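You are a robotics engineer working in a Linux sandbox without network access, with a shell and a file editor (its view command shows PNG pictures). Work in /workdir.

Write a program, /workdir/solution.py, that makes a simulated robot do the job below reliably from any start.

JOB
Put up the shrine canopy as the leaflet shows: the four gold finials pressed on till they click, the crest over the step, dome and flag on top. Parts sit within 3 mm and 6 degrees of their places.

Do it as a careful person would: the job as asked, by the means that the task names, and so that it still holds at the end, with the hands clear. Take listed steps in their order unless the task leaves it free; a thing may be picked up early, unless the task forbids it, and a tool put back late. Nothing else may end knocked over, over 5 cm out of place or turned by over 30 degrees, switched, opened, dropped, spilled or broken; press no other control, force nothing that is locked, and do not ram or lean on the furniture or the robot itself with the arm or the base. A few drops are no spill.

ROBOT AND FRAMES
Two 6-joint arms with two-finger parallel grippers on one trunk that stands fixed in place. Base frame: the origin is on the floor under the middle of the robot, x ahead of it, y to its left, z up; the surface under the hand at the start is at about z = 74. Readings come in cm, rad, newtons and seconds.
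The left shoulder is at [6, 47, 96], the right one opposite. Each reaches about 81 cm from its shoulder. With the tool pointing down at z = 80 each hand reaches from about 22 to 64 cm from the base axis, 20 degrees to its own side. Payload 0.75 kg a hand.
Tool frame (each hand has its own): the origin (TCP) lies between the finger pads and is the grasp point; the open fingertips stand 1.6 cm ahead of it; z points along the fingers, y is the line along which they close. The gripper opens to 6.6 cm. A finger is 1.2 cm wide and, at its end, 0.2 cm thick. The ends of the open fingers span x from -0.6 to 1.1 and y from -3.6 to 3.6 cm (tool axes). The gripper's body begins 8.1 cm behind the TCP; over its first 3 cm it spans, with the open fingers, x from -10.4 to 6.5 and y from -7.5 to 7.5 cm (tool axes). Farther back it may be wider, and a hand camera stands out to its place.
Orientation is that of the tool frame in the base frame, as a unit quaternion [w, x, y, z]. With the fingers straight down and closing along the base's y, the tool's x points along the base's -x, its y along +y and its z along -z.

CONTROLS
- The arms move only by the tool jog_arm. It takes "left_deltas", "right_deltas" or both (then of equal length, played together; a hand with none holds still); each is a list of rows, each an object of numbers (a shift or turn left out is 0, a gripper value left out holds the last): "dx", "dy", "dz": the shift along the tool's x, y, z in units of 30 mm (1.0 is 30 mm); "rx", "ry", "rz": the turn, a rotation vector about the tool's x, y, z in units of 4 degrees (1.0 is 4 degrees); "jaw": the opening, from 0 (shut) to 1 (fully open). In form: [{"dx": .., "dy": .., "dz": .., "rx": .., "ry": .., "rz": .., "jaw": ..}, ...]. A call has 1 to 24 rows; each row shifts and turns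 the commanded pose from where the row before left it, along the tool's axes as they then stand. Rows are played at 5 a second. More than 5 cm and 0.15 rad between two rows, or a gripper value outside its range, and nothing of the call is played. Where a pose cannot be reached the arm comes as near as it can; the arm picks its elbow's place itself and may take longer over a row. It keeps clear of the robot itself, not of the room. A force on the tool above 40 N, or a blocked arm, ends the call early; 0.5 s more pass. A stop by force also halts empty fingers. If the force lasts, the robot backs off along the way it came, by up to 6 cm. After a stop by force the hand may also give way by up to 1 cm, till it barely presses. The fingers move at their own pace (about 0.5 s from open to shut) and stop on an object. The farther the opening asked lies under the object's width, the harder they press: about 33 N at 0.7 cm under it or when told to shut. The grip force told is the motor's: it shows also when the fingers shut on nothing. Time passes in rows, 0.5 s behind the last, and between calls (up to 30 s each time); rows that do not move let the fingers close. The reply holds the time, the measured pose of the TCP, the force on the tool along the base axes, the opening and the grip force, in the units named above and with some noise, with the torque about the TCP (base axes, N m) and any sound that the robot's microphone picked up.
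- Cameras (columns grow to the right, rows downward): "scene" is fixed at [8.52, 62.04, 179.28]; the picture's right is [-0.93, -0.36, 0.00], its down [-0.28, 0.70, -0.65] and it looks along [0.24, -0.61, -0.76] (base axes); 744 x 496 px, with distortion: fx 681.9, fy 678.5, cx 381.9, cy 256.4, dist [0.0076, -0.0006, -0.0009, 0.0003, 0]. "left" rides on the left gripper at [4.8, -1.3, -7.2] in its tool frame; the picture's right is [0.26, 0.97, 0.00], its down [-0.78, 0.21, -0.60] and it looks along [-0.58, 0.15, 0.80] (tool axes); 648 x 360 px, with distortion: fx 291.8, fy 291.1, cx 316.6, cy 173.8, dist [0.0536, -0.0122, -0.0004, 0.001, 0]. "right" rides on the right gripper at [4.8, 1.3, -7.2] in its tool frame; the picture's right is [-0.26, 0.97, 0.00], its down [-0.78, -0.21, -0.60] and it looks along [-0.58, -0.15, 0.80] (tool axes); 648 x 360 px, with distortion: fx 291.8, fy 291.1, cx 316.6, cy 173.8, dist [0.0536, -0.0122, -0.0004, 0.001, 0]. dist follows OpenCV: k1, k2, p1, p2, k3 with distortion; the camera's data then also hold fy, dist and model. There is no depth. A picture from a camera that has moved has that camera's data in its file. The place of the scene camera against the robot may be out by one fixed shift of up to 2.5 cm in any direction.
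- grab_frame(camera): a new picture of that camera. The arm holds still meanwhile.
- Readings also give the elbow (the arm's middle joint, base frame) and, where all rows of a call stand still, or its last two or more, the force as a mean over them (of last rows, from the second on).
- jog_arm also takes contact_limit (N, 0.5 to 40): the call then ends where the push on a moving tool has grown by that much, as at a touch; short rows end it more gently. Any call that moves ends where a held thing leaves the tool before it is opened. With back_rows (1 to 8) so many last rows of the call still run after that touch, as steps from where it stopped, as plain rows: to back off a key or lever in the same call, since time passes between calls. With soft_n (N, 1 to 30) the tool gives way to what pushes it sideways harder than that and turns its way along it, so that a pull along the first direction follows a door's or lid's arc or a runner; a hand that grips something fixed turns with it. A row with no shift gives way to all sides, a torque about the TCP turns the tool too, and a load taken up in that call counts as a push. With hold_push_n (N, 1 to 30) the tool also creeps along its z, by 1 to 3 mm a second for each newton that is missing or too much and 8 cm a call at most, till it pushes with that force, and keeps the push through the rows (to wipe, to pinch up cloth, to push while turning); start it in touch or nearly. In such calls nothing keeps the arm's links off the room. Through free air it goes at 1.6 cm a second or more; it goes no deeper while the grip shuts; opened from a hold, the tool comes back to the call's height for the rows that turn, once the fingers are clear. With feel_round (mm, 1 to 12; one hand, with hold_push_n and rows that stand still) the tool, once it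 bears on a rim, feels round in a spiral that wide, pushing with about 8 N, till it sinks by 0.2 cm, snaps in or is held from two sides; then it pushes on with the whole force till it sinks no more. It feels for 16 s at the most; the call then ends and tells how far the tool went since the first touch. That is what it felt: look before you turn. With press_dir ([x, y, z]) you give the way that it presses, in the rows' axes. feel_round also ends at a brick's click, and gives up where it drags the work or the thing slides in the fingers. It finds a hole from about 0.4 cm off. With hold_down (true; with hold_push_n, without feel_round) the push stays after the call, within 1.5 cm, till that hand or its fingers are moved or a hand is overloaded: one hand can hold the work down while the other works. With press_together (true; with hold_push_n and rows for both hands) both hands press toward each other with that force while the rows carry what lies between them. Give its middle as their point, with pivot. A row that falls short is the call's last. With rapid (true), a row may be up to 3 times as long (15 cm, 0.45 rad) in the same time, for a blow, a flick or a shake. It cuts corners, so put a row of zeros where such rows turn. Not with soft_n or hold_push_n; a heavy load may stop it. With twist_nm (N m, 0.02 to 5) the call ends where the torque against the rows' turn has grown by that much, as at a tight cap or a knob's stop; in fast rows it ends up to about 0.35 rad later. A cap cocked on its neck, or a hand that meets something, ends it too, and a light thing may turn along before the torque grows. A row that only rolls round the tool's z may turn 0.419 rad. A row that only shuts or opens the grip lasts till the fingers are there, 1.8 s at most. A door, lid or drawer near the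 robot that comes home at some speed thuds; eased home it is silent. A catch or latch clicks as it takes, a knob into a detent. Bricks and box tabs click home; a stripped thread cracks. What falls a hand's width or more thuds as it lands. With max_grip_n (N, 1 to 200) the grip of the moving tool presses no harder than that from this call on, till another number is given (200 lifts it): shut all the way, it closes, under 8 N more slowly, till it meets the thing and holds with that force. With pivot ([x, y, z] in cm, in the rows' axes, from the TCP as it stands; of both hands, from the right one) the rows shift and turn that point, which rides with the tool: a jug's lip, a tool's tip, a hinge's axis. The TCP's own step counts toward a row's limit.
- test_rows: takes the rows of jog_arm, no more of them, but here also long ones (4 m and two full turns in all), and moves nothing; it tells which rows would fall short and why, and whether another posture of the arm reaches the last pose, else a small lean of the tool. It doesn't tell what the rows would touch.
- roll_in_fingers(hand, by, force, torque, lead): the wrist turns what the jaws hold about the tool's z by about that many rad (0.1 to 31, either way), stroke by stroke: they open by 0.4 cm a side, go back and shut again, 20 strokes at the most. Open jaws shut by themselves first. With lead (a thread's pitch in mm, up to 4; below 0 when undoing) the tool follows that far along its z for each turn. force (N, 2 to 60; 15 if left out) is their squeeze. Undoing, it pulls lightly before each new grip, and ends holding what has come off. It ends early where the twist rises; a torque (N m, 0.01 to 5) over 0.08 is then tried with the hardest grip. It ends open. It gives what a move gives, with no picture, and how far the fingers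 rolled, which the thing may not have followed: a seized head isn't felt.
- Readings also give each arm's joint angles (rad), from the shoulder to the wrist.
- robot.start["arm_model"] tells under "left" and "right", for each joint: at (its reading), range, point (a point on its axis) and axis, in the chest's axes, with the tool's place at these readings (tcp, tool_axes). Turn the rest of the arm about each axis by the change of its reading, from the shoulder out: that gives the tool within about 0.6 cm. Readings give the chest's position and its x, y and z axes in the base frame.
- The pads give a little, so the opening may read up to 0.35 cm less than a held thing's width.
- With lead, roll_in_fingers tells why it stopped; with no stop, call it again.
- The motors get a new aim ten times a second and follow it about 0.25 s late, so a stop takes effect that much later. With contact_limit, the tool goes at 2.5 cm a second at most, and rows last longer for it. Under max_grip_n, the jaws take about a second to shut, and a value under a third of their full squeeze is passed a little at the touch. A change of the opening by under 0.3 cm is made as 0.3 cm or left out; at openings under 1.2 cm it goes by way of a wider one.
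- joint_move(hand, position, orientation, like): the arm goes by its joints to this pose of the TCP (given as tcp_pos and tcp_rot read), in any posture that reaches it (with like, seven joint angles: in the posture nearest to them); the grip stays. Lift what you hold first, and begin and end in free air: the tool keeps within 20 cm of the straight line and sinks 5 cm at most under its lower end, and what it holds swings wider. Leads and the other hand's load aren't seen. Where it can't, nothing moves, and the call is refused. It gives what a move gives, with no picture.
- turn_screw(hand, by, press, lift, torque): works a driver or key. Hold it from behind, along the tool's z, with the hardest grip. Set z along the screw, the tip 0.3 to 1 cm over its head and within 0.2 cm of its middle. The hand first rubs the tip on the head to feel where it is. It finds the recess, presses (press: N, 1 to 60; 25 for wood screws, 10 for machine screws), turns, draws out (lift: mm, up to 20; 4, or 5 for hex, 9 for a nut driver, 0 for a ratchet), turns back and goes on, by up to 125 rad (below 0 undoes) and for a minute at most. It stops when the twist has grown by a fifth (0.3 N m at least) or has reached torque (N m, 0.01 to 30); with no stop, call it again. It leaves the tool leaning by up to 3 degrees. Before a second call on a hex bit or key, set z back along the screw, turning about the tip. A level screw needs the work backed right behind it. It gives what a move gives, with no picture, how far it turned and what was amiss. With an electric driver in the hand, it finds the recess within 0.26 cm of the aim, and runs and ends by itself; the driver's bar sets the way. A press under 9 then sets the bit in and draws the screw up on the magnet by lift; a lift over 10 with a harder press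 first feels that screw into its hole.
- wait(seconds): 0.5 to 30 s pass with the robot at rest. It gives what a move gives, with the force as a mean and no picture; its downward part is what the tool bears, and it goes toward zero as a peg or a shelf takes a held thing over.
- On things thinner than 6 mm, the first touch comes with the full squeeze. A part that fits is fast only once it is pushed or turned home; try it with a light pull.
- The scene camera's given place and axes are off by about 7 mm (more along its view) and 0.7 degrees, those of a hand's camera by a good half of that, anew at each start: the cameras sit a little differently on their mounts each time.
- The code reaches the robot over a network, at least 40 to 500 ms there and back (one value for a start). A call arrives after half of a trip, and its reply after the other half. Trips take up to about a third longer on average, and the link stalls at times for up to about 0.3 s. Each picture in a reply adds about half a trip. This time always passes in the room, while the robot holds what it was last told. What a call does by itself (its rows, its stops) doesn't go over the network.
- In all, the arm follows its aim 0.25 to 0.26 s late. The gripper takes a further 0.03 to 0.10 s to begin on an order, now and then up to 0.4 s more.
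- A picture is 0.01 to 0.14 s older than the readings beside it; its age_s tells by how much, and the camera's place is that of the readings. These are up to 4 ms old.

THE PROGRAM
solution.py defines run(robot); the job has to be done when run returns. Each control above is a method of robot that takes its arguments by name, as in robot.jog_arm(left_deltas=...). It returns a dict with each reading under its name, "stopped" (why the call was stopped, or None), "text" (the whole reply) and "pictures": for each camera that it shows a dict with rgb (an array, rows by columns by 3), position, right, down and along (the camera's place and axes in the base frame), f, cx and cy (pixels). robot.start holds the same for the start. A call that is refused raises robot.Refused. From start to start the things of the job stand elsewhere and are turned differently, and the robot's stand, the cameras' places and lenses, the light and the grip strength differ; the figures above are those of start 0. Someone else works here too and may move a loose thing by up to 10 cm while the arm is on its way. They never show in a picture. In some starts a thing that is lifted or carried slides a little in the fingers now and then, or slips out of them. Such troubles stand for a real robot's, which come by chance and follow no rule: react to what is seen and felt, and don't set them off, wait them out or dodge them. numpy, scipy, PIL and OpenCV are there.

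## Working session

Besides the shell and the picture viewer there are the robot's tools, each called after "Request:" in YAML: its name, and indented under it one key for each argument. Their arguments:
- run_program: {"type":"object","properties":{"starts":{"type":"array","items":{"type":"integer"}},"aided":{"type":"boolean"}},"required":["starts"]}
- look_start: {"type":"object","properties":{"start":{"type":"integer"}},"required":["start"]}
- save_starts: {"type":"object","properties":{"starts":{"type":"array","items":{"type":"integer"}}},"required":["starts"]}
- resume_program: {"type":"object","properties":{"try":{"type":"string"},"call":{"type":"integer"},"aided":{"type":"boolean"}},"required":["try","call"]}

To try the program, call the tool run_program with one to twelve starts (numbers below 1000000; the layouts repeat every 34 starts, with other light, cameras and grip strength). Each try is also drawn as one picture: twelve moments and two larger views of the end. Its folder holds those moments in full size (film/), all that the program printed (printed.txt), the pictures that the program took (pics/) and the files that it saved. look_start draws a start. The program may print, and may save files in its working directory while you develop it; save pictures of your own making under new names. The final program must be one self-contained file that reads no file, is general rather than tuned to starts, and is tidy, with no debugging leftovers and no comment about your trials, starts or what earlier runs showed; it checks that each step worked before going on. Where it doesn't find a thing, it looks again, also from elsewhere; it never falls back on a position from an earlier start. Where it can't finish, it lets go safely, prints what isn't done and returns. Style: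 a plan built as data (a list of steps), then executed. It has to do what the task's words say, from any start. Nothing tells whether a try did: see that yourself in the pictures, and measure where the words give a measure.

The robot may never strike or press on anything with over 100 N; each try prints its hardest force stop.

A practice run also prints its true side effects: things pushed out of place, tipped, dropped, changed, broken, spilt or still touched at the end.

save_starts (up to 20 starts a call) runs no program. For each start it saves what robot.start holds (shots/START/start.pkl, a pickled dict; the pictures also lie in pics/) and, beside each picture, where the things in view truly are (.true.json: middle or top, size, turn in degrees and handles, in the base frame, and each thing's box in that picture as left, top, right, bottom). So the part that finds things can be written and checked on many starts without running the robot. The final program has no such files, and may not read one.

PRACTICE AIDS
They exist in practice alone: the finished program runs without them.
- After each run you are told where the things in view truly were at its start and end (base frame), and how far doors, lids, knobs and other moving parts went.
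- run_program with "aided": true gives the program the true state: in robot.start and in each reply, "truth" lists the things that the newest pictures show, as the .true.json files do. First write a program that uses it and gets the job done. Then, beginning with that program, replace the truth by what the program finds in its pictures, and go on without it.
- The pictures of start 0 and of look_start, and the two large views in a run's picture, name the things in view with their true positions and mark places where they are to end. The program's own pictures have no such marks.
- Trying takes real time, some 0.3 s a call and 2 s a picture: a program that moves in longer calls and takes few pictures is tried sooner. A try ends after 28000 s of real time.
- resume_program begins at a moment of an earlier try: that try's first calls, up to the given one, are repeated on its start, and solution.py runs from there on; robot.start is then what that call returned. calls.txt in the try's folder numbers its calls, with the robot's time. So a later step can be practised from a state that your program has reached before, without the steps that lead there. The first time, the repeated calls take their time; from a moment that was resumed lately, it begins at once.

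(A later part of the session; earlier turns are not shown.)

View /workdir/tmp/m1.png

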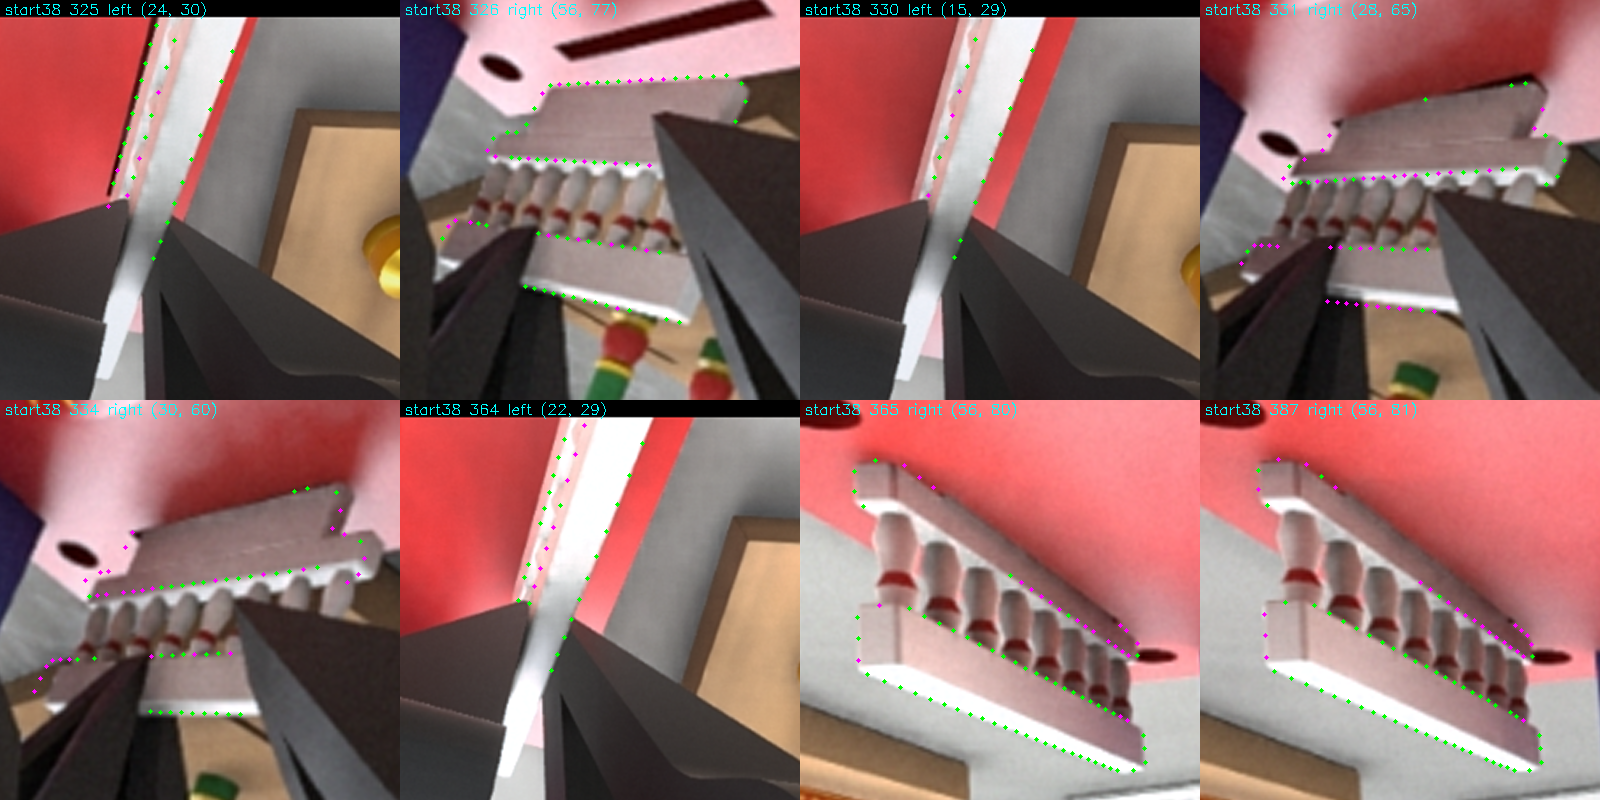

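```bash
cd /workdir && cp -r src tmp/src_032 && wc -l src/*.py && cat src/85_seating.py src/90_job.py src/95_plan.py
```

```text
    43 src/00_head.py
   119 src/10_maths.py
   193 src/20_shapes.py
   244 src/30_vision.py
   329 src/40_world.py
   120 src/45_finding.py
   121 src/50_room.py
   208 src/60_rig.py
   137 src/65_scout.py
   133 src/70_grasps.py
   307 src/80_handling.py
   126 src/85_seating.py
   268 src/90_job.py
    60 src/95_plan.py
  2408 total
# ---------------------------------------------------------------- seating a part

# Half the length of a plate's tab, and the tilt at which its first corner goes in.
TABS = {"screen": (5.0, 5 * DEG), "railing": (3.2, 7 * DEG), "crest": (2.0, 9 * DEG)}
# How far a finial stands above its seat until it is pressed home, and the forces for that.
CLICK, PUSHES = 0.18, (13, 17, 21, 25)


class Seating:
    """Brings a held part's tip into its hole, under both cameras, and lowers it."""

    def __init__(self, rig, hand, part, base, seat):
        self.rig, self.world, self.hand, self.part, self.base, self.seat = rig, rig.world, hand, part, base, seat
        self.depth, self.drift = DEPTH[part.name], np.zeros(3)
        toward_hand = 1 if inv(part.pose)[0, 3] > 0 else -1
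        for side in (toward_hand, -toward_hand):
            half, self.tilt = side * np.array(TABS.get(part.name, (0, 0)))
            self.tip, self.mouth, self.outward = np.array([half, 0, -self.depth]), seat @ shift(half, 0, 0), np.sign(half)
            self.feet = [(x, y, -self.depth) for x, y in (CORNERS if part.name == "roof" else ((half, 0), (-half, 0)))]
            joints, _ = solve(hand, self.seated())
            self.above, apart = solve(hand, self.tool_for((0, 0, LIFT), self.tilt), joints)
            if apart < 1.5:
                return
        raise NoWay(f"the place of the {part.name} is out of reach")

    def tool_for(self, place, tilt):
        """The tool's pose with the tip at a place against the mouth of the hole."""
        tip = self.world.pose(self.base) @ self.mouth @ shift(place) @ turn(1, tilt)
        return tip @ shift(-self.tip) @ inv(self.part.pose)

    def seated(self):
        return self.tool_for((0, 0, -self.depth), 0)

    def now(self, points):
        return apply(inv(self.world.pose(self.base) @ self.mouth) @ self.world.pose(self.part), points)

    def tip_now(self):
        return self.now([self.tip])[0]

    def still_to_go(self):
        return self.now(self.feet)[:, 2].max() + self.depth

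    def glide(self, place, tilt, step=1.0, push=0):
        self.rig.glide(self.hand, self.tool_for(place, tilt), step, apply(self.part.pose, [self.tip])[0], push)

    def slide(self, place):
        """Take the tip to a place without turning the hand."""
        step = (self.world.pose(self.base) @ self.seat)[:3, :3] @ (place - self.tip_now())
        self.rig.glide(self.hand, shift(step) @ self.world.tool(self.hand), 0.6)

    def measure(self, touched=True):
        if touched:
            self.world.loosen(self.part, SLIPPED)
            self.world.loosen(self.base.root, BUMPED)
        self.rig.look(self.hand, OTHER[self.hand])
        log('   tip', self.tip_now(), 'rot', np.degrees(to_twist(inv(self.world.pose(self.base) @ self.seat) @ self.world.pose(self.part))[3:]), self.rig.reply[self.hand + '_contact_force'], seen(self.rig, self.part), seen(self.rig, self.base), true_finial(self.rig, self.part))
        self.rig.insist(self.base, self.part)
        return self.tip_now()

    def watch(self, stay):
        work = [self.seated(), self.seated() @ shift(0, 0, -BACK_OFF)]
        self.rig.watch(OTHER[self.hand], self.part, self.base, self.tip, stay, work)
        self.measure(False)

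    def approach(self):
        rig, hand = self.rig, self.hand
        rig.park(OTHER[hand])
        rig.travel(hand, self.above)
        self.world.loosen(self.part, SLIPPED)
        rig.look(hand)
        self.watch(0.0)
        if np.isinf(rig.seating_turn(hand, self.part, Place(self.base, self.seat, np.eye(4)[None]))[1]):
            raise Trouble(f"the {self.part.name} has shifted in the fingers")

    def enter(self):
        """Lower the tip over the hole, steering as it goes; tell whether it went in."""
        over, across = np.array([-0.35 * self.outward, 0, 0]), (0.3 if self.outward else 1, 1, 0)
        self.glide(over + (0, 0, 1.2), self.tilt)
        self.measure(False)
        for height in (0.7, 0.35, 0.3):
            miss = self.tip_now() - over
            if norm(miss * across) > 0.07 or miss[2] > 0.6:
                self.slide(over + (0, 0, height))
        for depth in (0.5, 0.6, 0.75):
            self.slide(over - self.drift - (0, 0, depth))
            tip = self.measure()
            if tip[2] < -0.3:
                return True
            miss = (tip - over) * across
            self.drift = np.clip(self.drift + 0.35 * miss, -0.25, 0.25)
            if norm(miss) > 0.2 or self.rig.push_on(self.hand) > 10:
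                break
        return False

    def level(self):
        """Slide a tab's corner to the end of its slot, then lower the other corner; tell whether it is still in."""
        for _ in range(3):
            tip = self.tip_now()
            if tip[0] * self.outward > -0.05:
                break
            self.rig.nudge(self.hand, (self.world.pose(self.base) @ self.seat)[:3, 0] * (0.1 * self.outward - tip[0]))
            self.measure()
        self.glide((0.12 * self.outward, 0, np.clip(self.tip_now()[2], -0.6, -0.4)), 0, 0.25)
        return self.measure()[2] < -0.15

    def lower(self):
        """Lower the part step by step, with a light push where it stalls; tell whether it came down."""
        stalls, rest = 0, CLICK if self.part.name == "finial" else 0
        while self.still_to_go() > rest + 0.12 and stalls < 3 and (not stalls or self.rig.push_on(self.hand) < 13):
            before = self.still_to_go()
            self.glide((0, 0, max(rest - 0.12, before - 0.9) - self.depth), 0, 0.4, 3 * stalls)
            self.measure()
            stalls += self.still_to_go() > before - 0.12
        return self.still_to_go() < 0.55

    def run(self):
        self.approach()
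        for attempt in range(8):
            if self.enter() and (not self.outward or self.level()) and self.lower():
                return
            self.slide(self.tip_now() * (1, 1, 0) + (0, 0, 1.8))
            if attempt % 2:
                self.watch(np.inf)
        raise Trouble(f"the {self.part.name} does not go in")


# ---------------------------------------------------------------- the job

class Builder(Handler):
    """The steps of the job. A step that is done already does nothing, so the plan can be begun anew."""

    drawn, tray_home = False, None

    def recover(self, trouble):
        """Get the hands clear, and bring the model back in line with the table."""
        world = self.world
        for hand in HANDS:
            if self.held(hand) and world.gap[hand] < EMPTY:
                world.lose(self.held(hand))
        for hand in sorted(HANDS, key=lambda hand: bool(self.held(hand))):
            self.get_clear(hand)
        doubted = self.vouched = trouble.thing if isinstance(trouble, Astray) else None
        if doubted and doubted.parent in HANDS:
            if not self.confirm(doubted):
                self.lay_aside(doubted.parent)
        elif doubted and not doubted.lost:
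            for thing in dict.fromkeys((doubted.root, doubted)):
                self.find(thing)
        for thing in world.things:
            if self.surveyed and thing.lost and thing.parent is None:
                self.find(thing)

    def lay_aside(self, hand, routes=None):
        """Set a part down where neither the plinth nor the shrine will be; the screen goes back into its tray."""
        world, part = self.world, self.held(hand)
        if part.name == "screen":
            self.seat(part, Place(world.named("parts tray"), SCREEN_SLOT, SYMMETRY["screen"]), np.eye(4))
        elif world.named("roof").seat is not None:
            self.set_down(hand, routes, [])
        else:
            self.set_down(hand, routes, [world.named("plinth").pose] if self.drawn else self.plinth_way())

    def free_hands(self):
        for hand in filter(self.held, HANDS):
            self.lay_aside(hand)

    def seating_turn(self, hand, part, place):
        """The turn of the held part under which this hand can seat it best, and the cost."""
        costs = access(hand, part.name, place.needed(self.world, part), place.turns @ inv(part.pose),
                       np.full(len(place.turns), self.width[hand] + 0.1), self.obstacles([part]))
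        return place.turns[costs.argmin()], costs.min()

    def take(self, parts, routes):
        """Pick up one of some like parts for a route or, if none allows that, in any way."""
        for _ in range(5):
            self.free_hands()
            cost, hand, part, *grasp = self.choose(parts, routes)
            if np.isinf(cost) or len(self.failed[hand]) > 1:
                cost, hand, part, *grasp = self.choose(parts, dict.fromkeys(HANDS, grasps_of(part.name).costs))
            if np.isfinite(cost):
                log(part.name, hand, grasp[1], 'cost %.1f' % cost, np.degrees(lean_of(grasps_of(part.name).tools[grasp[1]] @ DOWN)).round(), grasps_of(part.name).tools[grasp[1]][:3, 3])
                with suppress(NoWay):
                    return self.pick(hand, part, *grasp)
            elif part.parent is None:
                self.pull_nearer(part)
        raise NoWay(f"no hand can take the {part.name}")

    def fetch(self, parts, place):
        """Get one of some like parts into a hand that can seat it; returns it and its turn."""
        routes, passes = self.routes(parts[0], place), 0
        for _ in range(10):
            part = next((part for part in parts if part.parent in HANDS), None)
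            if part is None:
                strays = [part for part in parts if part.parent is place.base] or [part for part in parts if not part.parent]
                self.take(strays or parts, routes)
                continue
            hand = part.parent
            spin, cost = self.seating_turn(hand, part, place)
            cost += self.setbacks[hand]
            if cost > 12 and passes < 3 and self.hand_over(hand, part, routes, cost):
                passes += 1
            elif np.isfinite(cost):
                return part, spin
            else:
                self.setbacks[hand] += 3
                routes, passes = self.routes(part, place), 0
                self.lay_aside(hand, routes)
        raise NoWay(f"found no grasp in which the {parts[0].name} can be seated")

    def offset(self, part, place):
        """The twist from a place to a part, under the turn that fits best."""
        off = inv(self.world.pose(place.base) @ place.seat @ place.turns) @ self.world.pose(part)
        return to_twist(off[off[:, 0, 0].argmax()]) * (1, 1, 1, 1, 1, part.name not in TURNED)

    def sits(self, part, place):
        off = self.offset(part, place)
        if part.name == "finial":
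            return norm(off[:3] - (0, 0, CLICK)) < 0.45 and norm(off[3:]) < 10 * DEG
        return norm(off[:3]) < 0.28 and norm(off[3:]) < (4 if part.name == "flag" else 5) * DEG

    def bring(self, parts, place):
        part, spin = self.fetch(parts, place)
        self.seat(part, place, spin)

    def seat(self, part, place, spin):
        """Seat a held part at a place, under a turn, and see that it sits there."""
        world = self.world
        hand, seat = part.parent, place.seat if part.name in TURNED else place.seat @ spin
        seating, snaps = Seating(self, hand, part, place.base, place.seat @ spin), self.snaps
        self.setbacks[hand] += 2
        seating.run()
        self.setbacks.clear()
        if part.name == "finial" and self.snaps == snaps:
            self.press(hand, seating.seated(), PUSHES)
        else:
            self.relax(hand)
        loose = spread(0.08, 0.06 + abs(seating.still_to_go()) / 2 + CLICK * (part.name == "finial"), 2, 4 if part.name == "flag" else 1)
        part.fast = self.snaps > snaps and part.name == "finial"
        world.put(part, seat, place.base, SEATED if part.fast else loose)
        self.let_go(hand)
        self.back_off(hand)
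        self.look(hand, OTHER[hand])
        log('   seated', self.offset(part, place) * (1, 1, 1, 57, 57, 57), seen(self, part), true_finial(self, part))
        if not part.fast and (part.name in PLAY or not self.shows(part, 0.6) or not self.sits(part, place)):
            self.find(part)
        if not self.sits(part, place):
            raise Trouble(f"the {part.name} does not sit in its place")
        self.vouched = None

    def fit(self, name, base, seat):
        """Fill a seat of the shrine, unless a part sits in it already."""
        world, place = self.world, Place(self.world.named(base), seat, SYMMETRY[name])
        parts = [thing for thing in world.things if thing.name == name]
        while not any(part.seat is seat for part in parts):
            part = next((part for part in parts if part.parent not in HANDS and self.sits(part, place)), None)
            if part is None:
                self.bring([part for part in parts if part.seat is None and not part.fast], place)
                continue
            if part.parent is not place.base:
                world.put(part, inv(world.pose(place.base)) @ world.pose(part), place.base, SEATED)
            part.seat = seat

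    def press_shoulder(self, part):
        """Press on a finial's shoulder with the finger tips."""
        tools, takes = self.world.pose(part) @ ON_SHOULDER, []
        for hand in HANDS:
            costs = access(hand, part.name, np.eye(4), tools, np.full(len(tools), KNOB), self.obstacles([part]))
            costs += 15 * lean_of(tools @ DOWN) ** 2 + strain(hand, tools) + self.setbacks[hand]
            takes.append((costs.min(), hand, ON_SHOULDER[costs.argmin()]))
        cost, hand, tool = min(takes, key=lambda take: take[0])
        log('   shoulder', hand, cost, lean_of(tool @ DOWN) * 57)
        if np.isinf(cost):
            raise NoWay("no hand can press on the finial")
        self.setbacks[hand] += 2
        self.park(OTHER[hand])
        self.reach_for(hand, part, shift(0, 0, 0.3) @ tool, KNOB)
        self.jaws(hand, KNOB)
        part.fast = self.press(hand, self.world.pose(part) @ tool, PUSHES)
        self.jaws(hand, opening(KNOB))
        self.back_off(hand)

    def press_home(self, seat):
        """Press a finial that gave no snap again, until it gives one or is seen to be down."""
        part = next(thing for thing in self.world.things if thing.seat is seat)
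        place = Place(part.parent, seat, SYMMETRY[part.name])
        for allowed in (0.06, 0.1, 0.14, 0.18):
            if not part.fast:
                self.press_shoulder(part)
                self.world.put(part, seat, place.base, SEATED if part.fast else spread(0.05, CLICK, 2, 1))
            if not part.fast:
                self.find(part)
                if not self.sits(part, place):
                    raise Trouble("the finial has come off")
                part.fast = self.offset(part, place)[2] < allowed
        if not part.fast:
            raise Trouble("the finial does not snap home")
        part.seat = seat
        self.setbacks.clear()

    def plinth_way(self):
        """Poses of the plinth from where it is to where both arms reach it well, clear of the trays."""
        world, plinth = self.world, self.world.named("plinth")
        trays = Scene(world.placed(world.named(name) for name in BOARDS[:2]))
        goals = shift(max(33.0, world.trays_x() - 11), np.arange(-45, 20), TABLE) @ turn(2, -90 * DEG)
        ways = np.array([[between(plinth.pose, goal, share) for share in np.linspace(0, 1, 8)] for goal in goals])
        room = trays.room(carried(shape_balls(plinth.shape), ways))
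        tight = np.maximum(0, np.minimum(0.5, room[:, 0]) - room.min(1)) + np.maximum(0, 1.5 - room[:, -1])
        return ways[(np.abs(goals[:, 1, 3]) + 20 * tight).argmin()]

    def clear_way(self, name, height):
        """Move the dome or the flag if it is in the plinth's way or, after that, would end up behind the shrine."""
        world, thing = self.world, self.world.named(name)
        if any(other.seat is not None for other in world.things):
            return
        way = self.plinth_way()
        routes = self.routes(thing, Place(None, way[-1] @ shift(0, 0, height), SYMMETRY[name]))
        if thing.parent not in HANDS:
            swept = Scene([(SHAPES["plinth"], pose) for pose in way])
            if (self.route_cost(thing, world.pose(thing), routes, way) < 14 if self.drawn
                    else thing.parent or swept.room(carried(shape_balls(thing.shape), thing.pose)) > 2.5):
                return
        hole = Place(world.named("roof tray"), shift(*DOME_HOLE, TRAY_TOP), SYMMETRY[name])
        if name == "dome" and thing.parent is None and self.choose([thing], self.routes(thing, hole))[0] < 14:
            self.bring([thing], hole)
            return
        if thing.parent not in HANDS:
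            self.take([thing], dict.fromkeys(HANDS, grasps_of(name).costs))
        self.lay_aside(thing.parent, routes)

    def draw_plinth(self):
        plinth = self.world.named("plinth")
        goal = self.plinth_way()[-1]
        for _ in range(5):
            if apart_by(plinth.pose, goal) < (4.5 if self.drawn else 1.8):
                self.drawn = True
                return
            self.free_hands()
            self.draw(plinth, goal, [t for t in self.world.family(plinth) if t.name in ("plinth", "railing", "screen")])
        raise Trouble("the plinth does not come nearer")

    def draw_tray(self, goal):
        tray = self.world.named("parts tray")
        self.free_hands()
        self.draw(tray, goal, [thing for thing in self.world.family(tray) if thing.name == "railing"])

    def reach_screen(self, base, seat):
        """Draw the parts tray towards the left arm until that can take the screen."""
        world, tray, screen = self.world, self.world.named("parts tray"), self.world.named("screen")
        while screen.parent is tray and self.choose([screen], self.routes(screen, Place(world.named(base), seat, SYMMETRY["screen"])))[0] > 12:
            self.tray_home = tray.pose if self.tray_home is None else self.tray_home
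            if apart_by(tray.pose, self.tray_home) > 11:
                return
            self.draw_tray(shift(*3.4 * unit(SHOULDER["left"][:2] - world.pose(screen)[:2, 3]), 0) @ tray.pose)

    def return_tray(self):
        tray = self.world.named("parts tray")
        for _ in range(4):
            if self.tray_home is None or norm((tray.pose - self.tray_home)[:2, 3]) < 3.8:
                self.tray_home = None
                return
            self.draw_tray(between(self.tray_home, tray.pose, 2.5 / apart_by(tray.pose, self.tray_home)))
        raise Trouble("the tray does not go back")

    def inspect(self):
        """Look the shrine over from both sides, and take the hands clear of it."""
        world = self.world
        for hand in HANDS:
            self.park(OTHER[hand])
            self.watch(hand, world.named("flag"), hand, stay=np.inf)
            self.look(hand)
            self.insist(*map(world.named, ("roof", "crest", "dome", "flag")))
        for part in map(world.named, ("crest", "flag")):
            log('   final', part.name, to_twist(inv(part.seat) @ part.pose) * (1, 1, 1, 57, 57, 57))
            if not self.sits(part, Place(part.parent, part.seat, SYMMETRY[part.name])):
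                part.seat = None
                raise Trouble(f"the {part.name} has shifted")
        for hand in HANDS:
            self.park(hand)

    def give_up(self):
        """Let go of all that is held, on the table if there is no better place, and take the hands clear."""
        for hand in HANDS:
            with suppress(Trouble):
                self.get_clear(hand)
                if self.held(hand):
                    self.lay_aside(hand)
            with suppress(Trouble):
                self.get_clear(hand)
                if self.held(hand):
                    self.set_down(hand, None, [])
            with suppress(Trouble):
                self.park(hand)


def on_plinth(x, y, yaw=0):
    return "plinth", shift(x, y, PLINTH_TOP) @ turn(2, yaw * DEG)


def finial_steps(corner, x, y):
    seat = shift(x, y, ROOF_TOP)
    return [(f"{corner} finial", Builder.fit, ("finial", "roof", seat)),
            (f"press the {corner} finial home", Builder.press_home, (seat,))]


ROOF_SEAT = PLINTH_TOP + PILLAR_TOP
CLEAR_WAY = [
    ("get the flag out of the way", Builder.clear_way, ("flag", ROOF_SEAT + HUB_TOP + DOME_TOP)),
    ("get the dome out of the way", Builder.clear_way, ("dome", ROOF_SEAT + HUB_TOP)),
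]
PLAN = [
    ("find the parts", Builder.survey, ()),
    *CLEAR_WAY,
    ("draw the plinth within reach", Builder.draw_plinth, ()),
    *CLEAR_WAY,
    ("bring the screen within reach", Builder.reach_screen, on_plinth(0, 5.9)),
    ("back screen", Builder.fit, ("screen", *on_plinth(0, 5.9))),
    ("put the tray back", Builder.return_tray, ()),
    ("right railing", Builder.fit, ("railing", *on_plinth(7.4, 0, 90))),
    ("left railing", Builder.fit, ("railing", *on_plinth(-7.4, 0, 90))),
    ("back right pillar", Builder.fit, ("pillar", *on_plinth(7.4, 5.9))),
    ("back left pillar", Builder.fit, ("pillar", *on_plinth(-7.4, 5.9))),
    ("front right pillar", Builder.fit, ("pillar", *on_plinth(7.4, -5.9))),
    ("front left pillar", Builder.fit, ("pillar", *on_plinth(-7.4, -5.9))),
    ("roof", Builder.fit, ("roof", "plinth", shift(0, 0, ROOF_SEAT))),
    *finial_steps("back right", 7.4, 5.9),
    *finial_steps("front right", 7.4, -5.9),
    *finial_steps("back left", -7.4, 5.9),
    *finial_steps("front left", -7.4, -5.9),
    ("crest", Builder.fit, ("crest", "roof", shift(0, -6.8, ROOF_TOP))),
    ("dome", Builder.fit, ("dome", "roof", shift(0, 0, HUB_TOP))),
    ("flag", Builder.fit, ("flag", "dome", shift(0, 0, DOME_TOP))),
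    ("look the shrine over", Builder.inspect, ()),
]
ATTEMPTS = 8


def run(robot):
    builder, failures, trouble, at = Builder(robot), Counter(), None, 0
    while failures[at] < ATTEMPTS:
        try:
            if trouble:
                builder.recover(trouble)
            for at, (_, action, arguments) in enumerate(PLAN):
                log_step(builder, at)
                action(builder, *arguments)
            print("The shrine canopy is up.")
            return
        except Trouble as new:
            print(f"{PLAN[at][0]}: {new}")
            log_trouble(builder)
            failures[at] += 1
            trouble = new
    builder.give_up()
    print("Not done:", ", ".join(title for title, _, _ in PLAN[at:]))
```

```bash
cd /workdir && cat src/70_grasps.py src/45_finding.py
```

```text
# ---------------------------------------------------------------- grasps

ROUND, FACES = range(0, 360, 15), (0, 180)
# Two widths leave little room for the fingers: the wall between a slot and the plinth's edge, and the flag's collar.
WALL, COLLAR = 1.76, 1.3
# Point between the pads, its lead over the TCP, width, sides, leans from the part's axis, cost.
GRASP_FAMILIES = {
    "plinth": [((x, y, PLINTH_TOP - 0.35), 1.35, WALL, sides, range(0, 41, 10), 0)
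               for x, y, sides in ((0, 7.12, FACES), (-8.62, 0, (90, 270)), (8.62, 0, (90, 270)))],
    "screen": [((0, 0, 8.3), 0, 0.6, FACES, range(0, 46, 15), 0)]
    + [((sign * x, 0, z), lead, 0.6, (side,), leans, cost) for side, sign in ((0, -1), (180, 1)) for x, z, lead, leans, cost
       in ((3.4, 7.6, 0, range(15, 91, 15), 0.3), (4.9, 7.6, 0.5, range(45, 91, 15), 1.2), (3.8, 4, 0, range(45, 121, 15), 0.6))],
    "railing": [((0, 0, 2.6), 0.3, 0.6, FACES, range(0, 61, 15), 0)]
    + [((x, 0, 3.25), 1.1, 0.6, FACES, (0, 8, 16), 1.0) for x in (-3, -1.5, 0, 1.5, 3)]
    + [((x, 0, 2.6), 0.3, 0.6, (side,), range(0, 106, 15), 0.6) for side, x in ((0, -2.8), (180, 2.8))],
    "crest": [((0, 0, 1.9), 0.4, 0.6, FACES, range(0, 61, 15), 0)]
    + [((x, 0, 1.2), 0.8, 0.6, (side,), range(30, 121, 15), 1.0) for side, x in ((0, -3.0), (180, 3.0))],
    "pillar": [((0, 0, 11.8), 0, 2.2, ROUND, range(0, 91, 15), 0.6), ((0, 0, 6.9), 0, 1.7, ROUND, range(45, 121, 15), 0),
               ((0, 0, 0.6), 0.3, 2.2, ROUND, range(90, 151, 30), 1.5)],
    "roof": [((0, 0, 2.6), 0.9, 5.2, ROUND, range(0, 46, 15), 0)],
    "finial": [((0, 0, 1.35), 0.7, 2.1, ROUND, range(0, 121, 15), 0)],
    "dome": [((0, 0, 4.75), 1.25, 1.8, ROUND, range(0, 31, 15), 0), ((0, 0, 1.6), 0.4, 5.4, ROUND, range(0, 166, 15), 6.0),
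             ((0, 0, -0.65), 1.2, 1.6, ROUND, range(105, 181, 15), 0)],
    "flag": [((0, 0, 0.65), 1.15, COLLAR, ROUND, range(0, 136, 15), 0), ((0, 0, 4.4), 0.5, 0.5, FACES, range(0, 91, 15), 1.0),
             ((0, 0, 0.35), 1.4, COLLAR, ROUND, (45, 55, 65, 75), 0.8), ((0, 0, 0.65), 1.3, COLLAR, ROUND, (80, 90, 100), 0.8),
             ((0, 0, 0.95), 1.4, COLLAR, ROUND, (105, 115, 125, 135), 0.8)],
}
SYMMETRY = {name: turn(2, np.array(ROUND if name in TURNED else FACES if name == "railing" else (0,)) * DEG)
            for name in GRASP_FAMILIES}
# How deep each part goes into its seat.
DEPTH = {"plinth": 0, "screen": 1.4, "railing": 1.4, "pillar": 1.4, "roof": 2.0,
         "finial": 1.0, "crest": 1.0, "dome": 1.2, "flag": 1.4}
BACK_OFF, LIFT, HAND_OVER = 5.0, 3.0, 5.0


def opening(width):
    return min(FULL_GAP, width + {WALL: 0.5, COLLAR: 0.8}.get(width, 1.5))


@dataclass
class Grasps:
    """Poses of the tool in a part's frame; those of one kind differ by a symmetry of the part."""
    tools: np.ndarray
    widths: np.ndarray
    costs: np.ndarray
    kinds: np.ndarray

    def best_of_kind(self, costs):
        best = np.full(self.kinds.max() + 1, np.inf)
        np.minimum.at(best, self.kinds, costs)
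        return best[self.kinds]


@cache
def grasps_of(name):
    found, kinds, part = [], {}, Scene([(SHAPES[name], np.eye(4))], hulls=True)
    for point, lead, width, sides, leans, cost in GRASP_FAMILIES[name]:
        for side, lean, roll in product(sides, leans, FACES):
            if lean == 0 and roll:
                continue
            tool = shift(point) @ turn(2, side * DEG) @ turn(1, -lean * DEG) @ DOWN @ turn(2, roll * DEG) @ shift(0, 0, -lead)
            balls = carried(hand_balls(opening(width)), tool @ shift(0, 0, [0, -1.5, -3]))
            if width == WALL or part.room(balls).min() > 0.1:
                kind = (point[0] * (-1 if side else 1), point[2], lean, roll) if len(SYMMETRY[name]) > 1 else len(found)
                found.append((tool, width, cost, kinds.setdefault(kind, len(kinds))))
    return Grasps(*map(np.array, zip(*found)))


# The finger tips on a finial's shoulder, either side of its knob.
KNOB = 1.5
ON_SHOULDER = np.array([shift(0, 0, 2.05) @ turn(2, side * DEG) @ turn(1, -lean * DEG) @ DOWN @ turn(2, roll * DEG) @ shift(0, 0, -1.6)
                        for side, lean, roll in product(ROUND, (0, 8, 16, 24, 32), FACES)])


def access(hand, name, pose, tools, widths, obstacles):
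    """How awkward it is to take a part from a pose, or to leave it there, with each grasp."""
    at = pose @ tools
    joints, cost = solve(hand, at)
    others = [solve(hand, near, joints) for near in (at @ shift(0, 0, -BACK_OFF), shift(0, 0, DEPTH[name] + LIFT) @ at)]
    for posture, apart in others:
        cost += np.where((apart < 1.1) & (posture[:, 4] * joints[:, 4] > 0.03), 0, np.inf)
    cost += 1.2 * lean_of(at @ DOWN) ** 2
    for width in np.unique(widths):
        mine = np.nonzero((widths == width) & np.isfinite(cost))[0]
        room = Room(hand, obstacles, (width, opening(width)))
        for postures, ample in ((joints, 1.0), (others[0][0], 1.5), (others[1][0], 1.2), ((joints + others[0][0]) / 2, 1.2)):
            if len(mine):
                lack = np.maximum(0, ample - room.at(postures[mine], 1.5))
                cost[mine] += np.where(lack < 1.12, 1.2 * lack ** 2 + 25 * np.maximum(0, lack - 0.9), np.inf)
                mine = mine[lack < 1.12]
    return cost


def leanings(part):
    """How a part may be leant as it is taken, and what that costs: a plate has play in its slot."""
    leans = (0, 4.5, -4.5) if part.name in ("screen", "railing") and part.parent is not None else (0,)
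    return [(shift(0, 0, -0.7) @ turn(0, lean * DEG) @ shift(0, 0, 0.7), abs(lean) / 3) for lean in leans]


def clash(name, tool, width, least=0.5):
    """For each grasp, how much it is in the way of another hand that holds the part."""
    grasps, half = grasps_of(name), opening(width) / 2
    angle = np.arccos(np.clip(grasps.tools[:, :3, 2] @ tool[:3, 2], -1, 1))
    cost = np.where(angle > 50 * DEG, 0.5 * np.maximum(0, 2.2 - angle) ** 2, np.inf)
    hand = [(FINGERS[0], shift(0, half, 0)), (FINGERS[1], shift(0, -half, 0)), (PALM, np.eye(4)),
            (FINGERS[0], shift(0, width / 2, 0)), (FINGERS[1], shift(0, -width / 2, 0))]
    scene = Scene([(shape, tool @ pose) for shape, pose in hand])
    for other in np.unique(grasps.widths):
        mine = np.nonzero((grasps.widths == other) & np.isfinite(cost))[0]
        if len(mine):
            balls = hand_balls((other, opening(other)))
            free = scene.room(carried(balls + np.outer(np.clip(-0.1 * balls[:, 2], 0, 0.8), (0, 0, 0, 1)), grasps.tools[mine]))
            cost[mine] += np.where(free > least, np.maximum(0, 2.2 - free) ** 2, np.inf)
    return cost


@cache
def clash_of(name, index):
    grasps = grasps_of(name)
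    return grasps.best_of_kind(clash(name, grasps.tools[index], grasps.widths[index], 0.8))


def with_hand_over(name, values):
    """What it costs to seat a part from each grasp if it may pass to the other hand once more."""
    grasps, better = grasps_of(name), dict(values)
    for hand in HANDS:
        theirs = values[OTHER[hand]]
        firsts = np.unique(grasps.kinds, return_index=True)[1]
        for index in firsts[theirs[firsts] < 2 * HAND_OVER + theirs.min()]:
            better[hand] = np.minimum(better[hand], theirs[index] + HAND_OVER + clash_of(name, index))
    return better


# ---------------------------------------------------------------- finding things

# The colour by which a thing is first spotted, and the tilts (degrees) at which it can rest.
KEY_COLOUR = {"parts tray": WOOD, "roof tray": WOOD, "plinth": RED, "roof": RED, "screen": BLUE, "railing": WHITE,
              "crest": YELLOW, "pillar": GREEN, "finial": YELLOW, "dome": YELLOW, "flag": ORANGE}
TILTS = {"screen": (90, -90, 0), "railing": (90, 0), "crest": (90, -90, 0), "pillar": (90, 0), "finial": (90, 0),
         "dome": (0, 123), "flag": (96, -96, 0)}


def plate_play(depth):
    """A plate may lean in its slot, hang in it by one corner, or stand beside it."""
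    half = shift(0, 0, depth / 2)
    return np.concatenate([inv(half) @ turn(0, np.arange(-12, 13, 3) * DEG) @ half,
                           half @ turn(1, np.array([-12, -6, 6, 12]) * DEG),
                           shift(0, np.linspace(-0.8, 0.8, 5), depth)]), spread(0.08, 0.1, 1.5, 1.5)


# Other poses that a thing can have in its place and that look much alike, and how exact each such guess is.
PLAY = {"flag": (turn(2, np.arange(24, 340, 12) * DEG), spread(0.05, 0.05, 3, 5)),
        "plinth": (turn(2, np.array([180 * DEG])), spread(0.3, 0.02, 0.05, 2)),
        "screen": plate_play(1.4), "railing": plate_play(1.4), "crest": plate_play(1.0)}
IN_GRIP = np.array([shift(x, 0, z) @ turn(1, swing * DEG)
                    for x, z, swing in product((-1.2, 0, 1.2), (-1.2, 0, 1.2), range(-30, 31, 15))])


def resting_poses(name):
    """Ways to rest on a surface, with the key colour over the origin; and the height of that colour."""
    shape = SHAPES[name]
    for tilt in TILTS.get(name, (0,)):
        pose = turn(0, tilt * DEG)
        middle = apply(pose, shape.balls[shape.colours == KEY_COLOUR[name], :3])
        middle = middle[middle[:, 2] > middle[:, 2].mean() - 0.5].mean(0)
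        lowest = apply(pose, shape.corners)[:, 2].min()
        step = 360 if name in TURNED and tilt == 0 else 20
        yield turn(2, np.arange(0, 360, step) * DEG) @ shift(-middle[0], -middle[1], -lowest) @ pose, middle[2] - lowest


def seeds(world, view, thing, height):
    """Places on the table or a board with much of the thing's key colour that nothing else explains."""
    key, camera = KEY_COLOUR[thing.name], world.camera(view.hand)
    fit = np.maximum(view.colours[..., key], view.colours[..., YELLOW] * (key == ORANGE))
    cells = np.argwhere(fit > 0.5)
    cells = cells[RNG.permutation(len(cells))[:6000]]
    rays = view.lens.rays(2.0 * cells[:, ::-1] + 0.5)
    things = [t for t in world.things if not t.lost]
    depth, colour, owner = Scene(world.in_camera(view.hand, things)).cast(rays)
    rays = rays @ camera[:3, :3].T
    on_board = np.isin(owner, [k for k, t in enumerate(things) if t.name in BOARDS + ("roof",)])
    unexplained = (view.colours[cells[:, 0], cells[:, 1], colour] < 0.5) | (colour == WOOD) & (fit[tuple(cells.T)] > 0.9) & (key != WOOD)
    free = (owner < 0) | on_board & unexplained
    floor = np.where(on_board, camera[2, 3] + np.where(on_board, depth, 0) * rays[:, 2], TABLE)
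    depth = (floor + height - camera[2, 3]) / np.minimum(rays[:, 2], -1e-3)
    points = np.c_[camera[:2, 3] + depth[:, None] * rays[:, :2], floor]
    low, high = (15, 80) if world.blind() else world.trays_x() + np.array([-25, 25])
    points = points[free & (depth < 75) & (points[:, 0] > low) & (points[:, 0] < high) & (np.abs(points[:, 1]) < 90)][:700]
    apart = norm(points[:, None] - points, axis=2) / (0.8 * thing.shape.radius)
    left = np.ones(len(points), bool)
    for _ in range(4):
        if left.sum() < 5:
            return
        near = left & (apart[(np.exp(-apart ** 2) @ left * left).argmax()] < 1)
        left &= ~near
        yield np.r_[points[near, :2].mean(0), np.median(points[near, 2])]


def worth_of(matched, expected):
    return matched - 1.2 * (expected - matched)


def clearly_better(matched, expected):
    return max(15, worth_of(matched, expected) + 0.4 * expected + 5)


def try_poses(world, view, thing, poses, sigma, to_beat):
    """Fit a thing from each of some poses, and keep the best fit that beats a worth; returns what that matched."""
    before, best, family = world.snapshot(), (None, {}), world.family(thing)
    for pose in poses:
        world.put(thing, pose, thing.parent, sigma)
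        seen = world.fit(view, world.snapshot(), [t for t in world.things if t not in family])
        worth = worth_of(*world.tally(seen, thing))
        if worth > to_beat:
            best, to_beat = (world.snapshot(), seen), worth
        world.restore(before)
    world.restore(best[0] or before)
    return best[1]


def follow_in_grip(world, view, part, matched, expected):
    """Seek a held part that a picture doesn't bear out in other poses between the fingers; returns what matched."""
    if part.edge_on(view.hand) or expected < 25 or matched > 0.55 * expected:
        return {}
    poses = np.concatenate([IN_GRIP @ part.pose] + [part.pose @ PLAY["flag"][0]] * (part.name == "flag"))
    return try_poses(world, view, part, poses, part.slide, clearly_better(matched, expected))


def locate(world, view, thing, to_beat=12):
    """Try to find a lost thing, with all that stands on it, in a picture that is already fitted."""
    back = inv(world.camera(view.hand))
    members = [(t.shape, inv(thing.pose) @ world.pose(t)) for t in world.family(thing)]
    others = world.in_camera(view.hand, world.things)
    board, guesses = thing.name in BOARDS, []
    sigma = spread(0.25 * thing.shape.radius, 0.02 if board else 0.4, 0.05 if board else 5, 8)
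    for poses, height in resting_poses(thing.name):
        for seed in seeds(world, view, thing, height):
            here = []
            for pose in shift(seed) @ poses:
                placed = [(shape, back @ pose @ own) for shape, own in members]
                edges = visible_edges(view.lens, placed + others, len(placed))
                if len(edges.owners) >= 20:
                    pixels, normals, moves = edges.drawn(view.lens, placed)
                    about = adjoint(inv(pose) @ shift(seed + (0, 0, height))) * sigma
                    moves = moves @ np.array([adjoint(inv(own)) @ about for _, own in members])[edges.owners]
                    some = slice(None, None, 1 + len(pixels) // 120)
                    draw, score = view.search(pixels[some], normals[some], edges.sides[some], moves[some], 120)
                    here.append((score * len(pixels) ** 0.5, pose @ from_twist(about @ draw)))
            guesses += sorted(here, key=lambda guess: -guess[0])[:4 if board else 2]
    poses = [pose for _, pose in sorted(guesses, key=lambda guess: -guess[0])[:4 if board else 20]]
    return try_poses(world, view, thing, poses, sigma + spread(1.0 * board, 0, 0, 0), max(to_beat, 50 * board))
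```

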